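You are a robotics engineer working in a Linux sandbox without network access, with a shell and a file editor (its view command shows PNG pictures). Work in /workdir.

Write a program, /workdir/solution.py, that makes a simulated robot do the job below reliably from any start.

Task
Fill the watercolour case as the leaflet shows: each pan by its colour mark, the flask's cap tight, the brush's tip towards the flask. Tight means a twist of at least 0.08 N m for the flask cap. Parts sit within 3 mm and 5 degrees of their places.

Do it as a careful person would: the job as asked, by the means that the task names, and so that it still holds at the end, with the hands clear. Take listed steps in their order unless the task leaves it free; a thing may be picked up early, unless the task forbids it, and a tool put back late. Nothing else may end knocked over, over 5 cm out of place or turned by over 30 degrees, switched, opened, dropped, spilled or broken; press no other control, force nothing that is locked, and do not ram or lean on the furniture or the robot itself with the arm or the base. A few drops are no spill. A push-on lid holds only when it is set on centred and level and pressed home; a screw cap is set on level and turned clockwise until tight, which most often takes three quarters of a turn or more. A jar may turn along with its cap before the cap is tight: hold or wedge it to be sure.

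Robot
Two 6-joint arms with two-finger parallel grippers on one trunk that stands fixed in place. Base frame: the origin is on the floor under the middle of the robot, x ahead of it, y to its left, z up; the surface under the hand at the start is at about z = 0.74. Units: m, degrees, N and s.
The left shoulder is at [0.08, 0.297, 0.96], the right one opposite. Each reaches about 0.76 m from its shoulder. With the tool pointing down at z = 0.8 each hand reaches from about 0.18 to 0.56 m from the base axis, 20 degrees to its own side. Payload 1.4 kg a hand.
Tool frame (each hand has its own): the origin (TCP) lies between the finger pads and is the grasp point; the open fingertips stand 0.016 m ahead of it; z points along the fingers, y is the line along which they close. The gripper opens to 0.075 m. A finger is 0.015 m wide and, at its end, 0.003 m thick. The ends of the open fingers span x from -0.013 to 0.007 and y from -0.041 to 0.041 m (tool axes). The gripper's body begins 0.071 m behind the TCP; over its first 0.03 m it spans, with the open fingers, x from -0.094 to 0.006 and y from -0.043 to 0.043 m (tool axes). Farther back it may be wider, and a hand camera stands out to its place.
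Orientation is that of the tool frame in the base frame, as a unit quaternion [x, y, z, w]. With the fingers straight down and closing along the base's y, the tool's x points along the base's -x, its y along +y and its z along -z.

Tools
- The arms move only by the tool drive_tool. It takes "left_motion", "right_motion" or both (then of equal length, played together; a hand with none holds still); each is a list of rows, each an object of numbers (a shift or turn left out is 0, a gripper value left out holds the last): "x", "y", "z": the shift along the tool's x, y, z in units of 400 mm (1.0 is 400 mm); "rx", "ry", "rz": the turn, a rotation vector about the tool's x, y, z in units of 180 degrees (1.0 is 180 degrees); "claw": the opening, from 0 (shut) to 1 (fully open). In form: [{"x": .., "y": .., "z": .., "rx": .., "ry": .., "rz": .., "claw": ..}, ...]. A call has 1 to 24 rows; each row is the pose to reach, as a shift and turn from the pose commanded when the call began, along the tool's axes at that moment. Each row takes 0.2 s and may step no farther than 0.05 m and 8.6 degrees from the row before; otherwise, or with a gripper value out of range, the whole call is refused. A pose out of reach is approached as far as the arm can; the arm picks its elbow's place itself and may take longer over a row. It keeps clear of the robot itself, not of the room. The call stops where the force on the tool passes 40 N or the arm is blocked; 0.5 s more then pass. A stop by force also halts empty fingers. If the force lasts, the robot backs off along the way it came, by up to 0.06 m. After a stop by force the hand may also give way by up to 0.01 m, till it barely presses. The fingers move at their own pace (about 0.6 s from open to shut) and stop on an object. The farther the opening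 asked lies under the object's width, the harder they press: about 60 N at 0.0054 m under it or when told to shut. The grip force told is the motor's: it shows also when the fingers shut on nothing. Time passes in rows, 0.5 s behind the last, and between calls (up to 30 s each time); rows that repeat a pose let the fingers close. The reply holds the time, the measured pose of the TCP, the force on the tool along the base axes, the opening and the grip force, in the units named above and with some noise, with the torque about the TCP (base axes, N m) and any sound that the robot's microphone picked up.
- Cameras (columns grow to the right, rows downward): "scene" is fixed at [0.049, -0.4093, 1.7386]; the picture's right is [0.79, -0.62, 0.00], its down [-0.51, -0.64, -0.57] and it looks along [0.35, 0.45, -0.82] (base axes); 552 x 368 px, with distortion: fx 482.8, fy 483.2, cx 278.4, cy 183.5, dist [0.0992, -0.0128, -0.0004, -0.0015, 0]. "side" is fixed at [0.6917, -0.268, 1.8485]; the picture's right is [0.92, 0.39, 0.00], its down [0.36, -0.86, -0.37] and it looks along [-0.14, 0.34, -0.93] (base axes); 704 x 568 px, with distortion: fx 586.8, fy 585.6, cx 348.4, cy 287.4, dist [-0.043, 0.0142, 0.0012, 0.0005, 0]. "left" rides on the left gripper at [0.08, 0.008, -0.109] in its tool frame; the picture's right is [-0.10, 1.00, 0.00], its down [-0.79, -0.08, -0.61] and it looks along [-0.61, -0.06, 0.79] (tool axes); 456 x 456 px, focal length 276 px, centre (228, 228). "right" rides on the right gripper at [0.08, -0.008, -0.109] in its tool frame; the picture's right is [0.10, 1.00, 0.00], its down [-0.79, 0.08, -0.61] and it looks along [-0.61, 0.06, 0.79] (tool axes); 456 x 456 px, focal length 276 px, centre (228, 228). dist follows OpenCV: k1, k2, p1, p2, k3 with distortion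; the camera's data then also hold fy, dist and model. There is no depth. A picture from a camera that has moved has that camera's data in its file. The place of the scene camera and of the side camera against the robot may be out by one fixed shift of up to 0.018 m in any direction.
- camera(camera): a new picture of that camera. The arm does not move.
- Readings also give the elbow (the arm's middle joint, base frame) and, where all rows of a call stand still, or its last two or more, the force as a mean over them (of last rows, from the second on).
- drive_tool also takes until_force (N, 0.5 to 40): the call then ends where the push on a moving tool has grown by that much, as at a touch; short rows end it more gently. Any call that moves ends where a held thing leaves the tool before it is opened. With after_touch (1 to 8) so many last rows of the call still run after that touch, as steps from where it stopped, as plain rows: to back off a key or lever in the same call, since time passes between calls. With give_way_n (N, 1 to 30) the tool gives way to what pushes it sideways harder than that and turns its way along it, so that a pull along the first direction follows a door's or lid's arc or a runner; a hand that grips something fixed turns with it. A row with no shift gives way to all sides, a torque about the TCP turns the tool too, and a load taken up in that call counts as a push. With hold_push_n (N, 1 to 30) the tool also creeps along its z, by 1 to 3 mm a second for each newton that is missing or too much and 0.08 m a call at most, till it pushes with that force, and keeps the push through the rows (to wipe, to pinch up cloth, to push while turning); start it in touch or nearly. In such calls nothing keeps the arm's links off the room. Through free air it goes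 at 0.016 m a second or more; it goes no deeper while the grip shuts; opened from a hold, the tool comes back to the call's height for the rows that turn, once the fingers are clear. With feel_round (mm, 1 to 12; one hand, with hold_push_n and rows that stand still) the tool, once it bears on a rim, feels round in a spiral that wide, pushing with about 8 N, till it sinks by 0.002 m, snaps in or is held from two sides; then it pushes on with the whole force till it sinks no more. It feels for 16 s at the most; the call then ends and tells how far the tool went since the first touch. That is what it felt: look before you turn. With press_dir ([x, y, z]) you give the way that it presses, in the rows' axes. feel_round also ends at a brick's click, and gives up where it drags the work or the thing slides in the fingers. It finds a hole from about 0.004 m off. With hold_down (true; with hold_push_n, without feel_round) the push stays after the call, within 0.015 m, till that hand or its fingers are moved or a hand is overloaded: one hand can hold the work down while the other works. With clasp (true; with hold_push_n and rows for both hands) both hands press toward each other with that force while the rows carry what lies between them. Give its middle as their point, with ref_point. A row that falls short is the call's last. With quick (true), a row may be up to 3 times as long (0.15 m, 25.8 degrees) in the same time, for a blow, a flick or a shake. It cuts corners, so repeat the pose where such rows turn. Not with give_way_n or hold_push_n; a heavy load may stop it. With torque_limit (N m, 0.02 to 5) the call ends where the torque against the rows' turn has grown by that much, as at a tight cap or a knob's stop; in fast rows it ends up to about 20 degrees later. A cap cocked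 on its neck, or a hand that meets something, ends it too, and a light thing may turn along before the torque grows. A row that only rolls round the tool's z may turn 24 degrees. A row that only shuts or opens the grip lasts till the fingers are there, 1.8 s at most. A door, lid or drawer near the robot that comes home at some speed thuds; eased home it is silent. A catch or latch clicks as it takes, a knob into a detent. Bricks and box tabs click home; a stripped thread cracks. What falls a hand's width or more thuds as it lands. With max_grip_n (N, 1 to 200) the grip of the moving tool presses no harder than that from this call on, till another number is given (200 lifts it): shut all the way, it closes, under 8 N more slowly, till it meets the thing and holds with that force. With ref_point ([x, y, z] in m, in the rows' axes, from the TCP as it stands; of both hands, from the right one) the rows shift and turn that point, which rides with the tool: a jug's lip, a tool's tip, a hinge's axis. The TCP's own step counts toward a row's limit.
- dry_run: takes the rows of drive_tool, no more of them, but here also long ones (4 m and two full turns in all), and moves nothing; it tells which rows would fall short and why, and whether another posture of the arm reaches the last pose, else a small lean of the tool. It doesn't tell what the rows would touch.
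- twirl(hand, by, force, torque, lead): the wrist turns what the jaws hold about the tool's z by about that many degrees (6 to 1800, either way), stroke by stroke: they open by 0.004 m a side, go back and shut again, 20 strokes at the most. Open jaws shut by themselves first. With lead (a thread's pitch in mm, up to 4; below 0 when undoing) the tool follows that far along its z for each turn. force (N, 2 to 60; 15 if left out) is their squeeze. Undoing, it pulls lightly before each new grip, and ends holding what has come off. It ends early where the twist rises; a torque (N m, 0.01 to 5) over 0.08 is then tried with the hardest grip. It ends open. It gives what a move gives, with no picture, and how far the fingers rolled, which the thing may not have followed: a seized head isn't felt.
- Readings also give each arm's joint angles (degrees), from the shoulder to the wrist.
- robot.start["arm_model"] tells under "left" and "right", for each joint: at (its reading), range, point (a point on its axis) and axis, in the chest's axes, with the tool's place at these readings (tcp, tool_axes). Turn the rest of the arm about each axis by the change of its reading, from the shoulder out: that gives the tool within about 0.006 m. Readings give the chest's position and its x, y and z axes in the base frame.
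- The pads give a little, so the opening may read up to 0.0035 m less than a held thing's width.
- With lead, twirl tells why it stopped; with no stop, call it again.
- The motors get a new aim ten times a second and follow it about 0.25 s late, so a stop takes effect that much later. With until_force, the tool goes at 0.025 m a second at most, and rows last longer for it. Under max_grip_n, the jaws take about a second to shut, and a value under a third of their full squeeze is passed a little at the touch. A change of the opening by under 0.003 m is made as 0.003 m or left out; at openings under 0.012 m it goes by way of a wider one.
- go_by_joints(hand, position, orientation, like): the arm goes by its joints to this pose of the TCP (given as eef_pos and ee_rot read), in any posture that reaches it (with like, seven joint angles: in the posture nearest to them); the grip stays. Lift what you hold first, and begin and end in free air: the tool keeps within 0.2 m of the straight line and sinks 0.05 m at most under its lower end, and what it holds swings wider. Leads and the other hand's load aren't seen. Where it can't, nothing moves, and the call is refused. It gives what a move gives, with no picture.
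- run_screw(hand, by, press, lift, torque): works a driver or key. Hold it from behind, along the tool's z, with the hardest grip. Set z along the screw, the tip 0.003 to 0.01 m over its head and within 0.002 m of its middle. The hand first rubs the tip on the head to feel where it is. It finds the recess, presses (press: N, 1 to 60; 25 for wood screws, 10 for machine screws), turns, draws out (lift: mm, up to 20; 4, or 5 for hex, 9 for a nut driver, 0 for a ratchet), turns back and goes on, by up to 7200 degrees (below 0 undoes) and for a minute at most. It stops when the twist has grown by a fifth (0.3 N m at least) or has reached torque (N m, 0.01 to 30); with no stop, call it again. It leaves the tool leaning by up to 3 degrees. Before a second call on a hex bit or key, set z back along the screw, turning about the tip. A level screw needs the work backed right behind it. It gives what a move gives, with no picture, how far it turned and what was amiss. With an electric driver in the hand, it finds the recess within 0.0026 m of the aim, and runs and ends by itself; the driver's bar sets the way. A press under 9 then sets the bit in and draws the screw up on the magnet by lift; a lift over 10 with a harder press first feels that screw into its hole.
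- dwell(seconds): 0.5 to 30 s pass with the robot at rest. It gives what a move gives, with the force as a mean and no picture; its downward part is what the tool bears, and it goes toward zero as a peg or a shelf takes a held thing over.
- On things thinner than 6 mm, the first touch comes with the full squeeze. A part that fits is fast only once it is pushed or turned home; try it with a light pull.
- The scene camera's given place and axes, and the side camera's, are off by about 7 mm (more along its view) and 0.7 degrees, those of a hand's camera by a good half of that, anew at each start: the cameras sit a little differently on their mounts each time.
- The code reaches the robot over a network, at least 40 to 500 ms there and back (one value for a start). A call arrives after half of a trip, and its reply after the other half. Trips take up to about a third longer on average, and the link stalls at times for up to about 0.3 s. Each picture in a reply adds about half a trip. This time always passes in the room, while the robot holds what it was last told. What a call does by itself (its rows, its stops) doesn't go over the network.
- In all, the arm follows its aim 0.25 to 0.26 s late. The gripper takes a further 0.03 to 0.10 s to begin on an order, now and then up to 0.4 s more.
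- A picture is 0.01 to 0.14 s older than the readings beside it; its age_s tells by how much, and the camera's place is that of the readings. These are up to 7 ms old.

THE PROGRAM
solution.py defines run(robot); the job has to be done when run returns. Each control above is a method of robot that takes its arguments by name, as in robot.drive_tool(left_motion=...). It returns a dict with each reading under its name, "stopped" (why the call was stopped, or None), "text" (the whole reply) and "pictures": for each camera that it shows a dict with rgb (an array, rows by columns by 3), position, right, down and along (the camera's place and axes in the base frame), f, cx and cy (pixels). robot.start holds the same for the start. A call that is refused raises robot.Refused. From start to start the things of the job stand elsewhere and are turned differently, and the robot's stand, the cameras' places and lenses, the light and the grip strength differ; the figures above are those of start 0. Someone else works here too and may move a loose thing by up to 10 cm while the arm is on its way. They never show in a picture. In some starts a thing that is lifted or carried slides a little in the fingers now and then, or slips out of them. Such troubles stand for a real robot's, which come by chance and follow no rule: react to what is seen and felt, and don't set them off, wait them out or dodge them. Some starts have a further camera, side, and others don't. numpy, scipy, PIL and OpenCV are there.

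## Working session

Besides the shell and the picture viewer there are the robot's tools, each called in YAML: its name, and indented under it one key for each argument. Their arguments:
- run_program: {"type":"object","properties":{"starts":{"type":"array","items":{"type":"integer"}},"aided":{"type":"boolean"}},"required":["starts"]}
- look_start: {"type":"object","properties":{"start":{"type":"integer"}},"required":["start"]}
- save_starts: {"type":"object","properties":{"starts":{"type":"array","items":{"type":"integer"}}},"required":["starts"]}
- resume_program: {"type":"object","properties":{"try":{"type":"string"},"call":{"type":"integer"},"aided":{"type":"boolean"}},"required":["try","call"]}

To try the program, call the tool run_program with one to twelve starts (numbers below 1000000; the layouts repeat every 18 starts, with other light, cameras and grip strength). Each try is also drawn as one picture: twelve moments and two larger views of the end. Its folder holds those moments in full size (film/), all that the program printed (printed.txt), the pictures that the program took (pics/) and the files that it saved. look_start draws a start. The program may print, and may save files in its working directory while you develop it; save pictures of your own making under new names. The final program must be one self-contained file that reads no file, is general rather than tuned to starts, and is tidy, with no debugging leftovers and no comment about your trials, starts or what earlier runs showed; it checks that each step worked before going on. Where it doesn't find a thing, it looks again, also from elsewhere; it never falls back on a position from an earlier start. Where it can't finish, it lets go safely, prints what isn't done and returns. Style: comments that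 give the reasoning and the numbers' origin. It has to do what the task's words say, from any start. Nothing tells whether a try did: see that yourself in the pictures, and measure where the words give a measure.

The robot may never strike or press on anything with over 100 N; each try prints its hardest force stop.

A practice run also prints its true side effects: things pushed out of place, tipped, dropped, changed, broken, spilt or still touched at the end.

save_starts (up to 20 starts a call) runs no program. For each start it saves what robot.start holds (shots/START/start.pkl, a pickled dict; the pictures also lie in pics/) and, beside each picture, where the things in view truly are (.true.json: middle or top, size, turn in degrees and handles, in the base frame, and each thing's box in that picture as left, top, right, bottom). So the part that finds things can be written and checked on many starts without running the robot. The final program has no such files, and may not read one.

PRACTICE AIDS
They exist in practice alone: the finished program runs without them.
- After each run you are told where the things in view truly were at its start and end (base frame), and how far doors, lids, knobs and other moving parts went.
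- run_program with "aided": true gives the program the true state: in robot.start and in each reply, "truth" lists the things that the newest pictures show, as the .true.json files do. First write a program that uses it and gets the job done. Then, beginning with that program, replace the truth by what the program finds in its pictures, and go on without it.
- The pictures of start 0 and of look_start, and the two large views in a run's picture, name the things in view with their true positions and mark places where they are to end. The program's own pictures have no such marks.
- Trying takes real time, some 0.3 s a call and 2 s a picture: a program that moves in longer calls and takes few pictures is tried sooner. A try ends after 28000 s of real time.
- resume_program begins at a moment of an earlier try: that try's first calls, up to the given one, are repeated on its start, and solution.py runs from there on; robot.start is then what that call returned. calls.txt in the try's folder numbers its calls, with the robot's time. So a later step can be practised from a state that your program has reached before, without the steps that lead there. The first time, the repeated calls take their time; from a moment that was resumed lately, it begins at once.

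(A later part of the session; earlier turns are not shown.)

```bash
cd /workdir; cat parts/p5_find.py
```

```text
# ---------------------------------------------------------------- finding things

# The paints as the hand cameras show them, against a grey table, in the leaflet's order.
PAINTS = {'yellow': (215, 182, 42), 'orange': (200, 105, 42), 'red': (185, 55, 55), 'purple': (132, 75, 166),
          'blue': (55, 85, 172), 'green': (58, 132, 62), 'brown': (98, 62, 42), 'black': (48, 48, 51)}
TABLE_GREY = 70.0
KINDS = {'case': CASE, 'insert': INSERT, 'flask': FLASK, 'cap': CAP, 'brush': BRUSH, 'rest': REST,
         **dict.fromkeys(PAINTS, PAN)}


def patch(centre, half):
    return np.array([(centre[0] + x * half[0], centre[1] + y * half[1], centre[2])
                     for x in (-1, -0.5, 0, 0.5, 1) for y in (-1, -0.5, 0, 0.5, 1)])


def paint_distances(colour):
    """How unlike each paint a colour is. Shade scales a paint by a quarter or so, glare adds white to it."""
    distances = []
    for paint in np.array(list(PAINTS.values()), float):
        scatter = np.eye(3) * (4 + 0.04 * norm(paint)) ** 2 + np.outer(paint, paint) * 0.22 ** 2 + 25.0 ** 2
        distances.append((colour - paint) @ np.linalg.solve(scatter, colour - paint))
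    return np.sqrt(distances)


def looks_right(picture, kind, fit):
    """Whether the thing inside the fitted edges has the colour of its kind; a pan's paint is noted."""
    spots = {CASE: patch((0, 0, FLOOR), (0.11, 0.07)), INSERT: patch((0, 0, PLATE), (0.072, 0.005)),
             PAN: patch((0, 0, PAN_TOP), (0.006, 0.011)), FLASK: patch((0, 0, SHOULDER), (0.014, 0.014)),
             CAP: patch((0, 0, CAP_TOP), (0.008, 0.008)), BRUSH: patch((-0.02, 0, 0), (0.04, 0.003))}[kind]
    if kind is CASE:       # the floor may be covered by the insert, the rim never is
        spots = CASE.edges.points[CASE.edges.parts == 'rim'] * (0.97, 0.96, 1)
    colour = picture.colour(apply(fit.T, spots))
    if colour is None:
        return False
    red, green, blue = fit.colour = colour
    if kind is PAN:
        fit.unlike = dict(zip(PAINTS, paint_distances(colour)))
        return min(fit.unlike.values()) < 4
    white = colour.min() > max(0.68 * colour.max(), 70)
    return {CASE: red > 1.45 * blue, INSERT: white, CAP: white, FLASK: blue > 1.15 * red, BRUSH: red > 1.8 * green}[kind]


def is_named(name, fit):
    """Whether a pan's paint is about as like that one as any other."""
    return name not in PAINTS or fit.unlike[name] < min(fit.unlike.values()) + 1.2


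def facing(T):
    """The brush's frame rolled so that its z points to the camera: it looks the same from all sides."""
    eye = inv(T)[:3, 3]
    return T @ turn('x', np.arctan2(-eye[1], eye[2]))


def fit_thing(picture, kind, T, slack=(8 * MM, 0.2), unsure=None, reaches=(4, 2.5, 1.5, 1.5)):
    """Fit a thing near T (camera frame). slack is the doubt about its place and turn in its own plane,
    unsure that about its height and tilt, which by default is the camera's own."""
    height, tilt = unsure or ((1.5 * MM, 0.5 * DEG) if picture.calibration.known else (15 * MM, 3 * DEG))
    sigma = np.array([slack[0], slack[0], height, tilt, tilt, slack[1]])
    if kind is BRUSH:
        T = facing(T)
    fit = fit_edges(picture, kind.edges, T, sigma, reaches)
    fit.world = picture.T @ fit.T
    if kind is BRUSH:
        axis = fit.world[:3, 0]
        fit.world = flat(*fit.world[:3, 3], np.arctan2(axis[1], axis[0])) @ turn('y', -np.arcsin(axis[2]))
        fit.T = inv(picture.T) @ fit.world
    return fit


def agrees(fit, part, least=0.6):
    good, count = fit.parts.get(part, (0, 0))
    return count >= 5 and good >= least * count


def fit_either_way(picture, kind, T, **options):
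    """The outlines of the case and the insert fit both ways round; the socket or the holes tell which is right."""
    fit = fit_thing(picture, kind, T, **options)
    if kind in (CASE, INSERT):
        twin = fit_thing(picture, kind, fit.T @ turn('z', np.pi))
        fit = max(fit, twin, key=lambda f: np.dot(f.parts.get(kind.telling, (0, 0)), (2, -1)))
    return fit if not kind.telling or agrees(fit, kind.telling) else Fit(T)


def spot(picture, kind, guess, span, turns=np.pi, keep=2):
    """All convincing fits of that kind within span and turns of the guess (base frame), the best first."""
    big, mount, fits = kind in (CASE, INSERT), picture.calibration.mount, []
    fitter = fit_either_way if turns > np.pi / 2 else fit_thing
    reaches = (10, 6, 4, 2.5, 1.5, 1.5)[0 if big else 3 if kind is PAN else 1:]       # a pan's edges lie close together
    # Till an arm's errors are known, its tool may be tilted by more than a fit bridges.
    tilts = (0, -4 * DEG, 4 * DEG) if kind is CASE and not picture.calibration.known else (0,)
    for tilt in itertools.product(tilts, repeat=2):
        camera = picture.T @ inv(mount) @ from_vec((0, 0, 0, *tilt, 0)) @ mount
        starts = search_edges(picture, kind, inv(camera) @ guess, span, kind.yaws(turns), keep)
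        fits += [fitter(picture, kind, T, reaches=reaches) for T in starts]
        if not starts or any(fit.share > 0.9 for fit in fits):
            break
    fits = [fit for fit in fits if fit.share > 0.7 and fit.whole > (0.25 if big or kind is BRUSH else 0.6)]
    return sorted((fit for fit in fits if looks_right(picture, kind, fit)), key=lambda fit: -fit.count * fit.share)


def spot_askew(picture, kind, guess, span, turns):
    """The same for a thing that may be tilted, or some millimetres higher or lower than the guess."""
    long, top = kind in (INSERT, BRUSH), shift(z=min(kind.tops))
    tips = [np.eye(4)] + [turn(axis, s * angle * DEG) for axis in 'xy' for s in (1, -1) for angle in ((5, 11) if long else (12, 28))]
    options = dict(slack=(6 * MM, 0.1), unsure=(6 * MM, 6 * DEG), reaches=(8, 5, 2.5, 1.5, 1.5) if long else (4, 2.5, 1.5, 1.5))
    fitter = fit_either_way if turns > np.pi / 2 else fit_thing
    fits = [fitter(picture, kind, inv(picture.T) @ guess, **options)]
    for T in search_edges(picture, kind, inv(picture.T) @ level(guess), span, kind.yaws(turns), 2 + int(span / 0.015)):
        fits += [fitter(picture, kind, T @ top @ tip @ inv(top), **options) for tip in tips]
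    fits = [fit for fit in fits if fit.share > 0.6 and fit.whole > (0.25 if long else 0.5)]
    return sorted((fit for fit in fits if looks_right(picture, kind, fit)), key=lambda fit: -fit.count * fit.share)


def viewpoints(hand, target, heights, row=125):
    """Poses within easy reach from which the target shows at that row, above the fingertips. They keep
    short of x = 0.62 m, as the leaflet stands behind the things. Each comes with a cost."""
    found = []
    for height, swing, lean, side_lean in itertools.product(
            heights, np.arange(-70, 71, 17.5) * DEG, np.arange(0, 38, 7.5) * DEG, (-14 * DEG, 0, 14 * DEG)):
        T = tool_pose((0, 0, height), hand.azimuth(target) + swing, lean, side_lean)
        camera = T @ hand.calibration.mount
        ray = camera[:3, :3] @ (0, (row - 228) / 276, 1)
        distance = (target[2] - camera[2, 3]) / ray[2]
        T[:2, 3] = target[:2] - (camera[:3, 3] + distance * ray)[:2]
        if hand.margin(T) > 10 * DEG and 0.15 < T[0, 3] < 0.62 and hand.outward * T[1, 3] > -0.17:
            found.append((distance + 0.15 * (lean + abs(side_lean)) + 0.05 * abs(swing), T))
    return sorted(found, key=lambda entry: entry[0])


class Scene:
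    """Both hands, and where each thing was last seen."""

    HIGH = 1.0         # from this height a pan is 15 pixels wide, and eight views cover an arm's reach
    SCAN = [(50, 0.25, 0), (5, 0.25, 0), (-40, 0.25, 0), (-45, 0.38, 10), (-5, 0.38, 10), (35, 0.38, 10),
            (15, 0.5, 24), (-25, 0.5, 24)]        # azimuth outward, distance from the arm's base, lean

    def __init__(self, robot):
        self.hands = [Hand(robot, 'left'), Hand(robot, 'right')]
        self.at, self.case_moves = {}, 0
        self.placed = set()          # the things that sit in their places, and so go where the case goes
        self.fallen = set()          # the things that may lie tilted, or on something else
        self.places = {'insert': INSERT_PLACE, **{name: INSERT_PLACE @ shift(*xy) for name, xy in zip(PAINTS, POCKETS)},
                       'flask': shift(*SOCKET, FLOOR), 'cap': shift(*SOCKET, FLOOR + SHOULDER), 'brush': BRUSH_PLACE}

    def set_case(self, T):
        self.at['case'] = level(T)
        self.at.update({name: self.at['case'] @ self.places[name] for name in self.placed})

    def bodies(self, *but):
        """Corners of what may hide the case or the insert."""
        found = []
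        for name, T in self.at.items():
            kind = KINDS[name]
            if name not in (*but, 'case', 'rest'):
                found += [apply(T, box_corners(*solid)) for solid in kind.solids]
                found += [apply(T, box_corners((0, 0, PLATE / 2), (*kind.half, PLATE / 2)))] * (kind is INSERT)
        return found

    def post(self, hand, azimuth, distance, lean=0):
        heading = hand.outward * azimuth * DEG
        p = ARM_BASE[hand.side][:2] + distance * np.array([np.cos(heading), np.sin(heading)])
        return tool_pose((*p, self.HIGH), heading, lean * DEG)

    def use(self, hand):
        """Get the other hand out of the way."""
        for other in self.hands:
            rest = self.post(other, *self.SCAN[0])
            if other is not hand and norm(other.pose[:3, 3] - rest[:3, 3]) > 0.04:
                other.travel(rest, TABLE + 0.14)

    def nearer(self, name):
        return min(self.hands, key=lambda hand: norm(self.at[name][:2, 3] - ARM_BASE[hand.side][:2]))

    def scan(self, swing=0):
        """Pictures of the whole table. Most of what they show is its dark grey top, which sets each
        camera's brightness and colour balance."""
        pictures = []
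        for hand in self.hands[::-1]:
            self.use(hand)
            for azimuth, distance, lean in self.SCAN:
                hand.travel(self.post(hand, azimuth + swing, distance, lean), TABLE + 0.14, Hand.FULL_GAP)
                pictures.append(hand.look())
            own = [picture.raw[:180:4, ::4] for picture in pictures[-len(self.SCAN):]]
            hand.calibration.gain = TABLE_GREY / np.median(own, (0, 1, 2))
        return pictures

    @staticmethod
    def sightings(pictures, kind, z=TABLE):
        """Fits of that kind anywhere on the table in these pictures, the best first."""
        fits = []
        for picture in pictures:
            ray = picture.T[:3, :3] @ picture.rays((228, 130))
            middle = picture.T[:3, 3] + ray * (z - picture.T[2, 3]) / ray[2]
            for fit in spot(picture, kind, flat(*middle, 0), 0.3, keep=10 if kind is PAN else 3):
                fit.quality = fit.share * fit.whole - norm(fit.T[:3, 3])
                if 0.12 < fit.world[0, 3] < 0.9 and abs(fit.world[1, 3]) < 0.72:
                    fits.append(fit)
        return sorted(fits, key=lambda f: -f.quality)

    def note(self, pictures, names):
        """Take the places of these things from a scan; those that it doesn't show are forgotten."""
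        for name in names:
            self.at.pop(name, None)
        for name in ('case', 'insert', 'flask', 'cap', 'brush'):
            if name in names:
                fits = self.sightings(pictures, KINDS[name], TABLE + BRUSH_ON_REST * (name == 'brush'))
                for fit in [fit for fit in fits if not self.taken(name, fit)][:1]:
                    self.at[name] = level(fit.world)
        if 'brush' in self.at:
            self.at.setdefault('rest', self.at['brush'])
        wanted = [name for name in PAINTS if name in names]
        if wanted:
            groups = []          # the sightings of one pan each
            for fit in self.sightings(pictures, PAN):
                same = [group for group in groups if norm(group[0].world[:2, 3] - fit.world[:2, 3]) < 0.022]
                if same:
                    same[0].append(fit)
                elif not self.taken(wanted[0], fit):
                    groups.append([fit])
            # Glare makes a paint look like another in one view or two, but no two pans have the same.
            cost = np.array([[np.mean(np.sort([fit.unlike[name] for fit in group])[:2]) for name in wanted]
                             for group in groups]).reshape(-1, len(wanted))
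            quality = np.array([group[0].quality for group in groups])[:, None]
            for k, n in zip(*linear_sum_assignment(np.minimum(cost, 5) - 3 * quality)):
                if cost[k, n] < 3.5:
                    self.at[wanted[n]] = level(groups[k][0].world)

    def taken(self, name, fit):
        """Whether another small thing is known to be where this fit is."""
        return any(norm(T[:2, 3] - fit.world[:2, 3]) < 0.015 for other, T in self.at.items()
                   if other != name and KINDS[other] in (PAN, FLASK, CAP))

    def see_case(self, picture, span=0.04):
        """Find the case in the picture, also where it has been pushed aside."""
        fits = spot(picture.without(self.bodies()), CASE, self.at['case'], span, 8 * DEG, 4)
        if not fits:
            fits = spot(picture, CASE, self.at['case'], 0.15)
            self.case_moves += bool(fits)
        if fits:
            self.set_case(flat(*fits[0].world[:2, 3], TABLE, yaw_of(fits[0].world)))
        return fits[0] if fits else None

    def view_case(self, hand):
        """A look at the whole case, where it was or else anywhere."""
        self.use(hand)
        for _, T in viewpoints(hand, self.at['case'][:3, 3], TABLE + np.array([0.17, 0.24]))[:40:13]:
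            hand.travel(T, gap=Hand.FULL_GAP)
            if self.see_case(hand.look()):
                return True
        for fit in self.sightings(self.scan(), CASE)[:1]:
            self.set_case(flat(*fit.world[:2, 3], TABLE, yaw_of(fit.world)))
            self.case_moves += 1
            return True
        return False

    def learn_from_case(self, hand, picture):
        fit = self.see_case(picture)
        if not fit or fit.share < 0.8:
            return False
        hand.calibration.views.append((picture.q, fit, self.case_moves))
        hand.calibration.solve()
        self.set_case(flat(*(picture.T @ fit.T)[:2, 3], TABLE, yaw_of(picture.T @ fit.T)))
        return True

    def calibrate(self):
        """Each hand looks at the case in postures as unlike as may be. The nearer one goes first and
        tells the other where the case is, so that both work in the same frame."""
        first = self.nearer('case')
        for hand in sorted(self.hands, key=lambda hand: hand is not first):
            self.use(hand)
            if hand is not first and first.calibration.known:
                hand.calibration.anchors[self.case_moves] = self.at['case']
            views = viewpoints(hand, self.at['case'][:3, 3], TABLE + np.array([0.11, 0.17, 0.24]))
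            if not views:
                continue
            choices = [T for cost, T in views if cost < views[0][0] + 0.2]
            q = joints_for(hand.side, np.array(choices)) * (1, 1, 0.7, 0.7, 1, 0.3)
            wanted, chosen, missed = 4 if hand.calibration.known else 7, [0], []
            while len(chosen) < 2 * wanted:
                chosen.append(norm(q[:, None] - q[chosen]).min(1).argmax())
            for k in chosen[:1] + sorted(chosen[1:wanted], key=lambda k: q[k, 5]) + chosen[wanted:]:
                hand.travel(choices[k], gap=Hand.FULL_GAP)
                picture = hand.look()
                if self.learn_from_case(hand, picture):
                    wanted -= 1 + sum(self.learn_from_case(hand, earlier) for earlier in missed)
                    missed = []
                else:
                    missed.append(picture)
                if wanted <= 0:
                    break
            if hand.calibration.known:
                self.see_fingers(hand)

    def see_fingers(self, hand, gap=0.035):
        """The dark fingers show best in front of the case's bright floor; they tell where the camera sits."""
        outline = box_corners((0, 0, RIM), (*CASE_INNER, 0))

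        def spill(T):
            """How far the fingers reach beyond the floor, as the camera sees it."""
            eye, points = (apply(inv(self.at['case']) @ T, p) for p in (hand.calibration.mount[:3, 3], finger_edges(gap).points))
            behind = eye + (points - eye) * (RIM - eye[2]) / (points - eye)[:, 2:]
            return (abs(behind[:, :2]) - CASE_INNER).max()

        views = viewpoints(hand, self.at['case'][:3, 3], TABLE + np.array([0.1, 0.13, 0.17]), row=235)
        for _, T in sorted(views, key=lambda view: view[0] + 10 * max(spill(view[1]), -0.02))[:12:4]:
            hand.travel(T, gap=gap)
            picture = hand.look()
            picture.clear[:] = 0
            floor = picture.project(apply(inv(picture.T) @ self.at['case'], outline))
            cv2.fillConvexPoly(picture.clear, cv2.convexHull(np.rint(floor).astype(np.int32)), 1)
            fit = fit_edges(picture, finger_edges(hand.gap), inv(hand.calibration.mount),
                            np.repeat((5 * MM, 0.4 * DEG), 3), (10, 6, 3, 1.5, 1.5))
            if fit.share > 0.8 and fit.count > 70 and agrees(fit, 'tip'):
                fit.information += np.diag(np.repeat((0, (0.2 * DEG) ** -2), 3))
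                hand.calibration.fingers = fit
                hand.calibration.solve()
                return

    def survey(self):
        """Find everything, and learn the arms' errors on the way."""
        names = [name for name in KINDS if name != 'rest']
        for swing in (0, 20, -20):
            pictures = self.scan(swing)
            if 'case' not in self.at:
                self.note(pictures, ['case'])
            if 'case' in self.at:
                if not any(hand.calibration.known for hand in self.hands):
                    self.calibrate()
                self.note(pictures, [name for name in names if name not in self.at])
            if all(name in self.at for name in names):
                break

    def see_base(self, picture, place, hidden=()):
        """Bring the case's pose up to date from a close picture, by whichever of case and insert tells
        better where that place in it is. They have 0.5 mm of play between them."""
        found = []
        for name in ('case', 'insert') if 'insert' in self.placed else ('case',):
            view = picture.without(self.bodies(*(['insert'] if name == 'insert' else [])) + list(hidden))
            guesses = search_edges(view, KINDS[name], inv(picture.T) @ self.at[name], 0.02, KINDS[name].yaws(4 * DEG), 1)
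            for T in [inv(picture.T) @ self.at[name]] + guesses:
                fit = fit_thing(view, KINDS[name], T, reaches=(8, 5, 2.5, 1.5, 1.5))
                if fit.share > 0.7 and fit.count >= 25:
                    offset = inv(INSERT_PLACE) if name == 'insert' else np.eye(4)
                    J = adjoint(inv(offset @ place))[:2]
                    on_insert = abs(place[:2, 3] - INSERT_PLACE[:2, 3]).max() < 0.06
                    doubt = np.sqrt(np.trace(J @ fit.covariance() @ J.T)) + 0.5 * MM * ((name == 'insert') != on_insert)
                    found.append((doubt / fit.share ** 2, level(fit.world @ offset)))
        doubt, T = min(found, key=lambda entry: entry[0], default=(np.inf, None))
        if doubt < 3 * MM:
            self.set_case(T)
        return doubt < 3 * MM

    def see(self, picture, name, span, turns):
        """Update the place of a loose thing from this picture."""
        kind = KINDS[name]
        for fit in spot(picture, kind, level(self.at[name]), span, turns, 2 + int(span / 0.02)):
            if is_named(name, fit) and (span < 0.03 or not self.taken(name, fit)):
                self.at[name] = level(fit.world)
                return True
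        return False

    def see_askew(self, picture, name, span, turns):
        """The same for a fallen thing. Far from where it was, it may lie on the table or on the case's things."""
        kind, near = KINDS[name], self.at[name]
        rest = TABLE + BRUSH_HALF[1] * (kind is BRUSH)
        guesses = [near] if span < 0.03 else [flat(*near[:2, 3], rest + rise, yaw_of(near)) for rise in (0, FLOOR, RIM + 4 * MM)]
        fits = [fit for guess in guesses for fit in spot_askew(picture, kind, guess, span, turns)]
        for fit in sorted(fits, key=lambda fit: -fit.count * fit.share):
            others = [T for other, T in self.at.items() if other != name and KINDS[other] is kind]
            if is_named(name, fit) and all(norm(T[:3, 3] - fit.world[:3, 3]) > 0.01 for T in others):
                self.at[name] = fit.world
                self.fallen.add(name)
                if tilt_of(fit.world) < 6 * DEG and fit.world[2, 3] < rest + 5 * MM:      # flat on the table after all
                    self.at[name] = flat(*fit.world[:2, 3], rest, yaw_of(fit.world))
                    self.fallen.discard(name)
                return True
        return False

    def search(self, name):
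        """Look for a thing that is no longer where it was: round that place, then on the whole table and in the case."""
        for around in (name, 'case'):
            if around in self.at:
                self.at[name] = self.at[around]
                hand = self.nearer(name)
                self.use(hand)
                for _, T in viewpoints(hand, np.array([*self.at[name][:2, 3], TABLE]), TABLE + np.array([0.13, 0.19]))[:45:15]:
                    hand.travel(T, gap=Hand.FULL_GAP)
                    picture = hand.look()
                    if around == 'case' or name in self.fallen:
                        self.see_base(picture, inv(self.at['case']) @ self.at[name])
                    elif self.see(picture, name, 0.16, np.pi):
                        return True
                    if self.see_askew(picture, name, 0.12, np.pi):
                        return True
            if around == name:
                self.note(self.scan(20), [name])
                if name in self.at:
                    self.fallen.discard(name)
                    return True
        del self.at[name]
        return False
```

```bash
cd /workdir; cat parts/p6_plan.py parts/p7_job.py
```

```text
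# ---------------------------------------------------------------- choosing grasps, free spots and ways

FINGERTIP, TIP_HALF = 16 * MM, 6 * MM        # the tips' flat ends lie this far ahead of the TCP


def grasp_pose(tips, heading, lean):
    """The tool with the middle of its pads over the point tips, and its lowest corner at that point's height."""
    T = tool_pose((0, 0, 0), heading, lean)
    T[:2, 3] = tips[:2] - 11 * MM * T[:2, 2]
    T[2, 3] = tips[2] + FINGERTIP * np.cos(lean) + TIP_HALF * abs(np.sin(lean))
    return T


class Grasps:
    """Ways to hold a kind of thing, as tool poses in its frame. The fingers always close square on its
    sides, but they may lean in their own plane, which adds reach at the cost of a flatter view."""

    def __init__(self, options, leans=range(-10, 41, 5)):
        rows = [(grasp_pose(np.array(tips) * MM, heading * DEG, lean * DEG), roll * DEG, width * MM, lean,
                 cost + (lean / 22) ** 2 + (roll / 40) ** 2) for tips, heading, width, cost, roll in options for lean in leans]
        self.upright, rolls, self.width, self.lean, self.cost = map(np.array, zip(*rows))
        self.taken = np.array([turn('x', roll) for roll in rolls]) @ self.upright     # a round handle can be taken from aside


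def square_options(height, half, long_cost=0.0):
    return [((0, 0, height), heading, 2 * half[heading % 180 == 0] / MM, long_cost * (heading % 180 == 0), 0)
            for heading in (0, 90, 180, 270)]


WALL_MIDDLE, WALL = np.add(CASE_HALF, CASE_INNER) / 2 / MM, (CASE_HALF[0] - CASE_INNER[0]) / MM
GRASPS = {
    # A pan's foot goes 6 mm into its pocket, the flask's 11.5 mm into its socket.
    PAN: Grasps(square_options(6.5, PAN_HALF, 0.3)),
    FLASK: Grasps(square_options(18, FLASK_HALF)),
    INSERT: Grasps(square_options(PLATE / MM + 2.5, TAB_HALF, 1.0)),
    CAP: Grasps([((0, 0, 3.5), heading, 2 * CAP_RADIUS / MM, 0, 0) for heading in range(0, 360, 30)]),
    # Between the notches of the rest and of the cradles, or by the ferrule where that is nearer.
    BRUSH: Grasps([((x, 0, -depth), heading, 10, (x > 20) + (depth < 6), roll) for x in (-14, -4, 6, 47) for depth in (7, 4.5)
                   for heading in (0, 180) for roll in range(-60, 61, 10)], range(-10, 41, 10)),
    # The case is dragged by a wall, best near the wall's middle.
    CASE: Grasps([((*xy, FLOOR / MM + 1.5), heading + back, WALL, (norm(xy) / 110) ** 2, 0) for s in (1, -1) for back in (0, 180)
                  for heading, spots in ((0, [(x, s * WALL_MIDDLE[1]) for x in range(-100, 101, 25)]),
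                                         (90, [(s * WALL_MIDDLE[0], y) for y in range(-60, 61, 30)])) for xy in spots]),
}


@functools.cache
def gripper_points(gap):
    """Points on the fingers, the gripper's body and the camera, and the extra room that each should have."""
    fingers = []
    for z in (16, 12, 8, 4, 0, -5, -10, -16, -24, -34, -46, -60):
        far, thick = np.interp(-z, (-16, 15, 71), (-6, -36, -88)), np.interp(-z, (-16, 1, 19, 43, 71), (3, 5.7, 10.6, 20, 32))
        for share in np.linspace(0, 1, 7):
            fingers += [(6 + share * (far - 6), s * (gap / MM / 2 + out), z) for s in (1, -1) for out in (0, thick + share * (3 - thick))]
    body = list(itertools.product(np.linspace(-94, 6, 6), np.linspace(-43, 43, 5), (-71, -101)))
    camera = list(itertools.product((52, 80, 108), (-30, 0, 30), (-88, -110, -135)))
    return np.array(fingers + body + camera) * MM, np.r_[np.zeros(len(fingers)), np.full(len(body + camera), 6 * MM)]


def strain(hand, T, least=2.5 * DEG):
    """A cost for tool poses that grows near the joints' limits and is endless beyond them or across the
    middle. The elbow's last 50 degrees give only 5 cm of reach, so they count for less."""
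    q = hand.calibration.readings(T)
    margin = np.minimum((q - JOINT_LOW) * (1, 1, 0.55, 1, 1, 1), JOINT_HIGH - q).min(-1)
    allowed = (margin > least) & (hand.outward * T[..., 1, 3] > -0.19) & hand.calibration.known
    return np.where(allowed, (np.maximum(0, 28 * DEG - margin) / (14 * DEG)) ** 2, np.inf)


def room(poses, half, points):
    """For each level pose of a rectangle, its distance from the nearest of the points."""
    local = np.einsum('pji,pnj->pni', poses[:, :2, :2], points[None, :, :2] - poses[:, None, :2, 3])
    return norm(np.maximum(abs(local) - half, 0)).min(1)


def slide(start, end, late=0.0):
    """Level poses from start to end; the turn begins only after the share late of the way."""
    way, angle = end[:3, 3] - start[:3, 3], wrap(yaw_of(end) - yaw_of(start))
    shares = np.linspace(0, 1, 3 + int((norm(way) + 0.15 * abs(angle)) / 0.012))
    return np.array([flat(*start[:3, 3] + way * min(1, share / (1 - late / 2)),
                          yaw_of(start) + angle * max(0, (share - late) / (1 - late))) for share in shares])


class Hold:
    """A way to take a thing: the tool's pose in its frame as it is taken and as it is to be put down at goal."""

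    def __init__(self, name, hand, grasps, k, goal, cost):
        self.name, self.kind, self.hand, self.goal, self.cost = name, KINDS[name], hand, goal, cost
        self.taken, self.grasp, self.width = grasps.taken[k], grasps.upright[k], grasps.width[k]
        self.opening = self.width + 7 * MM          # 3.5 mm a side frees the thing and spares its neighbours

    @property
    def pose(self):
        """Where the held thing is."""
        return self.hand.pose @ inv(self.grasp)


class Planner(Scene):
    """What can be reached, and what is in the way."""

    SMALL = (PAN, FLASK, CAP)          # these can be set aside
    STEEPEST = {INSERT: 25, PAN: 25, FLASK: 25, CAP: 0, BRUSH: 35}      # lean for putting in; the wrist twirls about z

    def distances(self, points, but):
        """How far each point is from the things, leaving out the one named. Level ground does no harm
        to fingertips that touch it, so it counts as 3 mm lower."""
        least = points[:, 2] - TABLE + 3 * MM
        for name, at in self.at.items():
            if name != but and norm(at[:2, 3] - points[0, :2]) < 0.3:
                local = apply(inv(at), points)
                if name in ('case', 'insert'):
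                    over = (abs(local[:, :2]) < KINDS[name].half).all(1)
                    least = np.minimum(least, np.where(over, local[:, 2] - (FLOOR if name == 'case' else PLATE) + 3 * MM, np.inf))
                for centre, half in KINDS[name].solids:
                    least = np.minimum(least, norm(np.maximum(abs(local - centre) - half, 0)))
        return least

    def clearance(self, T, gap, but):
        points, extra = gripper_points(round(gap, 3))
        return (self.distances(apply(T, points), but) - extra).min()

    def variants(self, name):
        """The thing's place in the case, in each of the turns at which it fits."""
        count = {PAN: 2, FLASK: 4, CAP: 12}.get(KINDS[name], 1)
        return np.array([self.places[name] @ turn('z', 2 * np.pi * k / count) for k in range(count)])

    def costs(self, hand, name, goals, final):
        """For each grasp the cost of taking the thing, and for each goal and grasp that of putting it there."""
        grasps = GRASPS[KINDS[name]]
        usable = abs(grasps.lean) <= (self.STEEPEST[KINDS[name]] if final else 90)
        above = shift(z=0.02) @ goals[..., None, :, :] @ grasps.upright
        putting = (2 * strain(hand, above, 10 * DEG) if final else strain(hand, above)) + grasps.cost
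        if final and name == 'cap':
            # The TCP lies behind the wrist's axis, so a twirl needs most reach as it passes zero roll.
            at = above.reshape(-1, *above.shape[-3:])[:, 0, :3, 3]
            middles = np.array([tool_pose(p, hand.azimuth(p)) for p in at])
            putting = putting + 2 * strain(hand, middles, 12 * DEG).reshape(*goals.shape[:-2], 1)
        return strain(hand, self.at[name] @ grasps.taken), np.where(usable, putting, np.inf)

    def plan(self, name, goals, final, goal_costs=0.0):
        """The best Hold that takes the thing from where it is to one of the goals, or None."""
        grasps, best = GRASPS[KINDS[name]], None
        total = np.array([sum(self.costs(hand, name, goals, final)) + np.reshape(goal_costs, (-1, 1)) for hand in self.hands])
        for flat_index in np.argsort(total, None)[:600]:
            h, g, k = np.unravel_index(flat_index, total.shape)
            if total[h, g, k] >= (best.cost if best else np.inf):
                break
            hold = Hold(name, self.hands[h], grasps, k, goals[g], total[h, g, k])
            gap = min(self.clearance(self.at[name] @ hold.taken, hold.opening, name),
                      self.clearance(hold.goal @ hold.grasp, hold.opening, name))
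            hold.cost += max(0, 5 * MM - gap) / (2 * MM)
            if gap > 1 * MM and (best is None or hold.cost < best.cost):
                best = hold
        return best

    def footprints(self, but=()):
        return {name: apply(T, KINDS[name].footprint) for name, T in self.at.items() if name not in (*but, *self.placed)}

    def blockers(self, name, poses, margin):
        """The things nearer than margin to this one in any of these poses, and nearer than they are now."""
        half, now = KINDS[name].half, self.at[name][None]
        return [other for other, points in self.footprints([name]).items()
                if room(poses, half, points).min() < (margin if KINDS[other] in self.SMALL
                                                      else min(margin / 2, 0.7 * room(now, half, points)[0]))]

    def toll(self, blockers):
        """Setting a small thing aside takes a while; the others stay where they are."""
        return sum(1.0 if KINDS[name] in self.SMALL else 50.0 for name in blockers)

    def free_spots(self, name, keep_off):
        """Poses on the table within easy reach, with room for the fingers all round, and the cost of each."""
        kind, now = KINDS[name], self.at[name]
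        z = TABLE + BRUSH_HALF[1] * (kind is BRUSH)
        turns = (0,) if kind is CAP else np.arange(0, 360 if kind.telling else 180, 30) * DEG
        spots = np.array([flat(x, y, z, yaw) for x in np.arange(0.29, 0.54, 0.04) for y in np.arange(-0.52, 0.53, 0.04) for yaw in turns])
        fixed = [points for other, points in self.footprints([name]).items() if kind is not INSERT or KINDS[other] not in self.SMALL]
        space = room(spots, kind.half, np.concatenate(fixed + keep_off))
        near_edge = (spots[:, 0, 3] - abs(spots[:, 0, :2]) @ kind.half) < 0.24        # the table may begin there
        cost = 3 * norm(spots[:, :2, 3] - now[:2, 3]) + 40 * np.maximum(0, 0.04 - space) + np.where(near_edge, np.inf, 0)
        if kind is INSERT:
            cost += sum(room(spots, kind.half, points) < 0.02 for other, points in self.footprints().items() if KINDS[other] in self.SMALL)
        use = (space > 0.018) & np.isfinite(cost)
        return spots[use], cost[use]

    def ease(self, name, spots):
        """For each spot, the cost of going on from there into the case."""
        grasps, goals = GRASPS[KINDS[name]], self.at['case'] @ self.variants(name)
        return np.min([(strain(hand, spots[:, None] @ grasps.taken) + self.costs(hand, name, goals, True)[1].min(0)).min(1)
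                       for hand in self.hands], 0)

    def work_cost(self, cases):
        """For each pose of the case, how hard the steps that remain would be."""
        total = np.zeros(len(cases))
        for name in self.places.keys() & self.at.keys() - self.placed:
            goals = cases[:, None] @ self.variants(name)[:1 if name == 'cap' else None]
            costs = [self.costs(hand, name, goals, True) for hand in self.hands]
            direct = np.min([(taking + putting).min((1, 2)) for taking, putting in costs], 0)
            afresh = np.min([putting.min((1, 2)) for _, putting in costs], 0)
            weight = 0.4 if name in PAINTS else 1.0
            total += weight * np.minimum(np.minimum(direct, afresh + (8 if name == 'brush' else 3)), 40)
        return total

    def case_route(self):
        """The way to a place where both arms work on the case with their fingers about upright, and what
        stands in that way; None if it is well enough where it is."""
        now = self.at['case']
        ends = np.array([flat(x, y, TABLE, yaw_of(now) + angle * DEG) for x in (0.36, 0.39, 0.42) for y in (-0.08, -0.05, -0.02, 0.01, 0.04)
                         for angle in range(-100, 101, 10)])
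        ends = ends[ends[:, 0, 3] - abs(ends[:, 0, :2]) @ CASE_HALF > 0.225]       # a corner may overhang a little
        cost = self.work_cost(ends) + np.array([abs(wrap(yaw_of(end) - yaw_of(now))) for end in ends])
        farthest = max(0.70, now[0, 3] + abs(now[0, :2]) @ CASE_HALF + 2 * MM)      # the leaflet stands behind
        best = (self.work_cost(now[None])[0] - 1.5, None, [])
        for k in np.argsort(cost):
            for late in (0.0, 0.5) if cost[k] < best[0] else ():
                way = slide(now, ends[k], late)
                blockers = self.blockers('case', way, 0.02)
                total = cost[k] + self.toll(blockers) + 0.1 * late
                if total < best[0] and (way[:, 0, 3] + abs(way[:, 0, :2]) @ CASE_HALF).max() < farthest:
                    best = (total, way, blockers)
        return best[1:]

    def case_handle(self, way):
        """The Hold on a wall with which the case gets farthest along the way, and how far that is."""
        grasps, options = GRASPS[CASE], []
        for hand in self.hands:
            strains = strain(hand, way[:, None] @ grasps.taken)
            counts = np.cumprod(np.isfinite(strains), 0).sum(0)
            options += [(grasps.cost[k] + 0.5 * strains[:count, k].mean() + 0.5 * strains[0, k] - 8 * count / len(way), hand, k, count)
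                        for k, count in enumerate(counts) if count > 1]
        for cost, hand, k, count in sorted(options, key=lambda option: option[0]):
            hold = Hold('case', hand, grasps, k, way[count - 1], cost)
            hold.opening = 0.022
            if self.clearance(way[0] @ hold.taken, hold.opening + 4 * MM, 'case') > 3 * MM and self.wall_free(hold):
                return hold, way[:count]
        return None, None

    @staticmethod
    def wall_free(hold):
        """Whether the fingers miss the socket, the cradles and the other walls."""
        points = apply(hold.taken, gripper_points(round(hold.opening, 3))[0])
        return all(norm(np.maximum(abs(points - centre) - half, 0)).min() > 3 * MM for centre, half in CASE.solids)


# ---------------------------------------------------------------- handling

class Handler(Planner):
    """Taking, carrying and setting down loose things, and dragging the big ones."""

    HOVER = 0.045          # from this far above a grasp the thing shows whole, ahead of the fingertips

    def settle(self, hand, T, tolerance=1.5 * MM, tries=3):
        """Friction leaves the tool a little off; what is missing is added to the command."""
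        for _ in range(tries):
            miss = T[:3, 3] - hand.pose[:3, 3]
            if norm(miss) < tolerance or norm(miss) > 0.012:
                break
            hand.drive([shift(*0.8 * miss) @ hand.command] * 2)
        return norm(T[:3, 3] - hand.pose[:3, 3])

    def close_on(self, hold):
        """From above the thing, go down and shut the fingers. True if they hold its width."""
        hand, T = hold.hand, self.at[hold.name] @ hold.taken
        if hand.move(hand.lifted(T, 0.022), T, speed=0.05):
            self.settle(hand, T)
            hand.fingers(0)
            if self.holds(hold):
                # The pads square the thing up and centre it; in their own plane it stays as it stood.
                off = to_vec(inv(T) @ hand.pose) * (1, 0, 1, 0, 1, 0)
                hold.grasp = hold.grasp @ from_vec(off)
                return True
        self.let_go(hold)
        return False

    @staticmethod
    def holds(hold):
        """The pads give, so that the opening reads up to 3.5 mm under the width."""
        return -4 * MM < hold.hand.gap - hold.width < 2.5 * MM

    def opening(self, hold, T):
        """As wide as the neighbours of the thing allow with the tool at T."""
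        wide = [gap for gap in hold.width + np.array([22, 16, 11]) * MM if self.clearance(T, gap, hold.name) > 3 * MM]
        return hold.opening if hold.kind is CASE else (*wide, hold.opening)[0]

    def let_go(self, hold):
        hold.hand.fingers(self.opening(hold, hold.hand.pose))
        hold.hand.rise(self.HOVER, 0.05)

    def pick(self, name, choose):
        """Take the thing in the way that choose() gives, after a last look at it; None if there is no way."""
        for _ in range(6):
            hold = choose() if name in self.at else None
            if hold is None:
                return None
            hand, before = hold.hand, self.at[name]
            self.use(hand)
            hand.travel(hand.lifted(before @ hold.taken, self.HOVER), gap=self.opening(hold, before @ hold.taken))
            picture = hand.look()
            if name in self.fallen:
                seen = self.see_askew(picture, name, 0.015, 15 * DEG)
            else:
                seen = self.see(picture, name, 0.02, 12 * DEG) or self.see(picture, name, 0.13, np.pi)
            if not seen:
                self.search(name)
                continue
            change = to_vec(inv(before) @ self.at[name])
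            if norm(change[:3]) > 0.02 or norm(change[3:]) > 12 * DEG or not self.close_on(hold):
                continue
            self.see_held(hold, hand.look(), fresh=True)
            self.fallen.add(name)
            hand.rise(0.025, 0.05)
            if self.holds(hold):
                return hold
            self.put_back(hold)
        return None

    def see_held(self, hold, picture, fresh=False):
        """Measure how the thing sits in the fingers. One picture hardly tells its distance, so it counts as
        being at the height at which it was taken, till it has plainly slid or swung."""
        across, mount = abs(hold.grasp[:3, 1]), hold.hand.calibration.mount
        seen = inv(hold.grasp @ mount)
        roll = inv(seen) @ facing(seen) if hold.kind is BRUSH else np.eye(4)

        def fit(doubt, swing=0, ahead=0, down=0):
            """doubt is how far it may be off along the pads and in height (mm), and in swing (degrees)."""
            sigma = np.r_[np.interp(across[:2], (0, 1), (doubt[0], 0.3)) * MM, doubt[1] * MM, np.interp(across, (0, 1), (0.4, doubt[2])) * DEG]
            moved = hold.grasp @ shift(ahead * MM) @ turn('y', swing * DEG) @ inv(hold.grasp) @ shift(z=-down * MM)
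            T = seen @ moved @ roll
            return fit_edges(picture, hold.kind.edges, T, sigma, (5, 3, 1.5, 1.5), T if swing else seen @ roll)

        if fresh:
            best = max((fit((2, 0.7, 1), ahead=ahead) for ahead in (0, 3, -3)), key=lambda f: f.count)
        else:
            best = still = fit_edges(picture, hold.kind.edges, seen @ roll, np.repeat((0.05 * MM, 0.05 * DEG), 3), (1.5,))
            for guess in itertools.product((0, 10, -10, 22, -22), (0, 4, -4), (0, 4, 8, 12)):
                if best.share > 0.82:
                    break
                other = fit((1, 4, 2), *guess)
                if other.share > 0.65 and other.count > max(1.3 * still.count, 1.1 * best.count):
                    best = other
        if best.share < 0.45 or best.count < 12:
            return False
        hold.grasp = inv(mount @ best.T @ inv(roll))
        self.at[hold.name] = hold.pose
        self.fit = best
        return True

    def carry(self, hold, goal):
        """To the goal, just high enough to clear what lies under the way: should it slip, it won't fall far."""
        hand, T = hold.hand, goal @ hold.grasp
        way = np.array([level(step @ inv(hold.grasp)) for step in [hand.pose] + hand.route(T, 0)])
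        tops = [at[2, 3] + max(centre[2] + half[2] for centre, half in KINDS[name].solids) for name, at in self.at.items()
                if name != hold.name and room(way, hold.kind.half, apply(at, KINDS[name].footprint)).min() < 0.03]
        hand.travel(T, max(tops + [TABLE + PAN_TOP]) + 0.016 + T[2, 3] - goal[2, 3])
        self.at[hold.name] = hold.pose
        return self.holds(hold)

    def set_down(self, hold, spot):
        """Carry the thing to that spot on the table and press it down a little, so that it surely stands."""
        hand = hold.hand
        if self.carry(hold, shift(z=0.02) @ spot):
            self.see_held(hold, hand.look())
            T = spot @ hold.grasp
            hand.move(hand.lifted(T, 0.01), shift(z=-2 * MM) @ T, speed=0.04)
        if not self.holds(hold):
            return self.put_back(hold)
        self.at[hold.name] = flat(*hold.pose[:2, 3], spot[2, 3], yaw_of(hold.pose))
        self.fallen.discard(hold.name)
        self.let_go(hold)

    def put_back(self, hold):
        """Empty the hand: what it still holds goes to the nearest free spot, what it has lost is looked for."""
        self.at[hold.name] = hold.pose
        if self.holds(hold):
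            spots, costs = self.free_spots(hold.name, [])
            spots = spots[:, None] @ np.array([np.eye(4), turn('z', np.pi)])
            costs = costs[:, None] + strain(hold.hand, spots @ hold.grasp)
            self.set_down(hold, spots[np.unravel_index(costs.argmin(), costs.shape)])
        else:
            hold.hand.rise(self.HOVER, 0.05)
            self.search(hold.name)

    def set_aside(self, name, keep_off=(), for_grasp=False):
        """Move the thing to a free spot, one from which it goes well into the case if for_grasp."""
        def choose():
            spots, costs = self.free_spots(name, list(keep_off))
            costs = costs + np.minimum(self.ease(name, spots), np.inf if for_grasp else 4) * (1.0 if for_grasp else 0.3)
            best = np.argsort(costs)[:150]
            return self.plan(name, spots[best], False, costs[best]) if len(best) else None

        if KINDS[name] is INSERT and (hold := choose()):
            self.make_room(name, hold.goal[None])
        hold = self.pick(name, choose)
        if hold:
            self.set_down(hold, hold.goal)
        return bool(hold)

    def make_room(self, name, poses):
        """Set aside the small things that this one would meet in those poses."""
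        swept = [apply(T, KINDS[name].footprint) for T in (*poses[:-1:4], poses[-1])]
        return all([self.set_aside(other, swept) for other in self.blockers(name, poses, 0.02) if KINDS[other] in self.SMALL])

    def bring_case(self):
        """Drag the empty or part-filled case to where both arms reach into it. True if it was moved."""
        moved = False
        for _ in range(8):
            way, blockers = self.case_route()
            if way is None:
                break
            if blockers:
                self.make_room('case', way)
                if self.blockers('case', way, 0.012):
                    continue
            hold, way = self.case_handle(way)
            if hold is None:
                break
            hand = hold.hand
            if not self.view_case(hand) or norm(to_vec(inv(way[0]) @ self.at['case']) * (1, 1, 0, 0, 0, 0.15)) > 0.025:
                continue
            hand.travel(hand.lifted(self.at['case'] @ hold.taken, self.HOVER), gap=hold.opening)
            if self.see_base(hand.look(), shift(*hold.taken[:3, 3])) and self.close_on(hold):
                grip = inv(self.at['case']) @ hand.pose
                hand.follow([flat(*T[:2, 3], self.at['case'][2, 3], yaw_of(T)) @ grip for T in way[1:]])
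                self.set_case(hand.pose @ inv(grip))
                self.case_moves, moved = self.case_moves + 1, True
                self.let_go(hold)
            self.view_case(hand)
        return moved

    def pull_insert(self):
        """Hook the shut fingers into a pocket and draw the insert along the table, towards the arm."""
        hand = self.nearer('insert')
        for _ in range(3):
            now = self.at['insert']
            inward = np.arctan2(*(ARM_BASE[hand.side][:2] - now[:2, 3])[::-1])
            length = max(0.06, norm(ARM_BASE[hand.side][:2] - now[:2, 3]) - 0.5)
            ways = [(abs(angle) / 40, slide(now, shift(*apply(turn('z', inward + angle * DEG), (length / np.cos(angle * DEG), 0, 0))) @ now))
                    for angle in range(-40, 41, 10)]
            way = min(ways, key=lambda way: way[0] + self.toll(self.blockers('insert', way[1], 0.02)))[1]
            self.make_room('insert', way)
            pull = way[-1, :3, 3] - now[:3, 3]
            options = []
            for pocket, swing, lean in itertools.product(POCKETS, range(-90, 91, 30), range(0, 46, 5)):
                tips = apply(now, (*pocket, 2.5 * MM))
                T = shift(*tips) @ turn('z', hand.azimuth(tips)) @ turn('y', -lean * DEG) @ tool_pose((0, 0, 0), swing * DEG)
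                T = shift(z=TIP_HALF * np.sin(lean * DEG)) @ T @ shift(z=-FINGERTIP)
                arm = tips - now[:3, 3]          # pulled ahead of its middle, the insert trails without turning
                cost = strain(hand, T) + strain(hand, shift(*pull) @ T) + (lean / 30) ** 2 + 4 * (1 - unit(arm) @ unit(pull))
                options.append((cost, T))
            T = next((T for cost, T in sorted(options, key=lambda option: option[0])
                      if np.isfinite(cost) and self.clearance(T, 0.0, None) > 1.5 * MM), None)
            if T is None:
                return False
            self.use(hand)
            hand.travel(hand.lifted(T, self.HOVER), gap=0)
            if not (self.see(hand.look(), 'insert', 0.025, 12 * DEG)):
                if not self.search('insert'):
                    return False
                continue
            T = self.at['insert'] @ inv(now) @ T
            hand.move(hand.lifted(T, 0.02), T, speed=0.05)
            self.settle(hand, T)
            hand.move(shift(*pull) @ T, speed=0.05)
            hand.rise(self.HOVER, 0.05)
            self.at['insert'] = shift(*pull) @ self.at['insert']
            return self.search('insert')
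        return False
```

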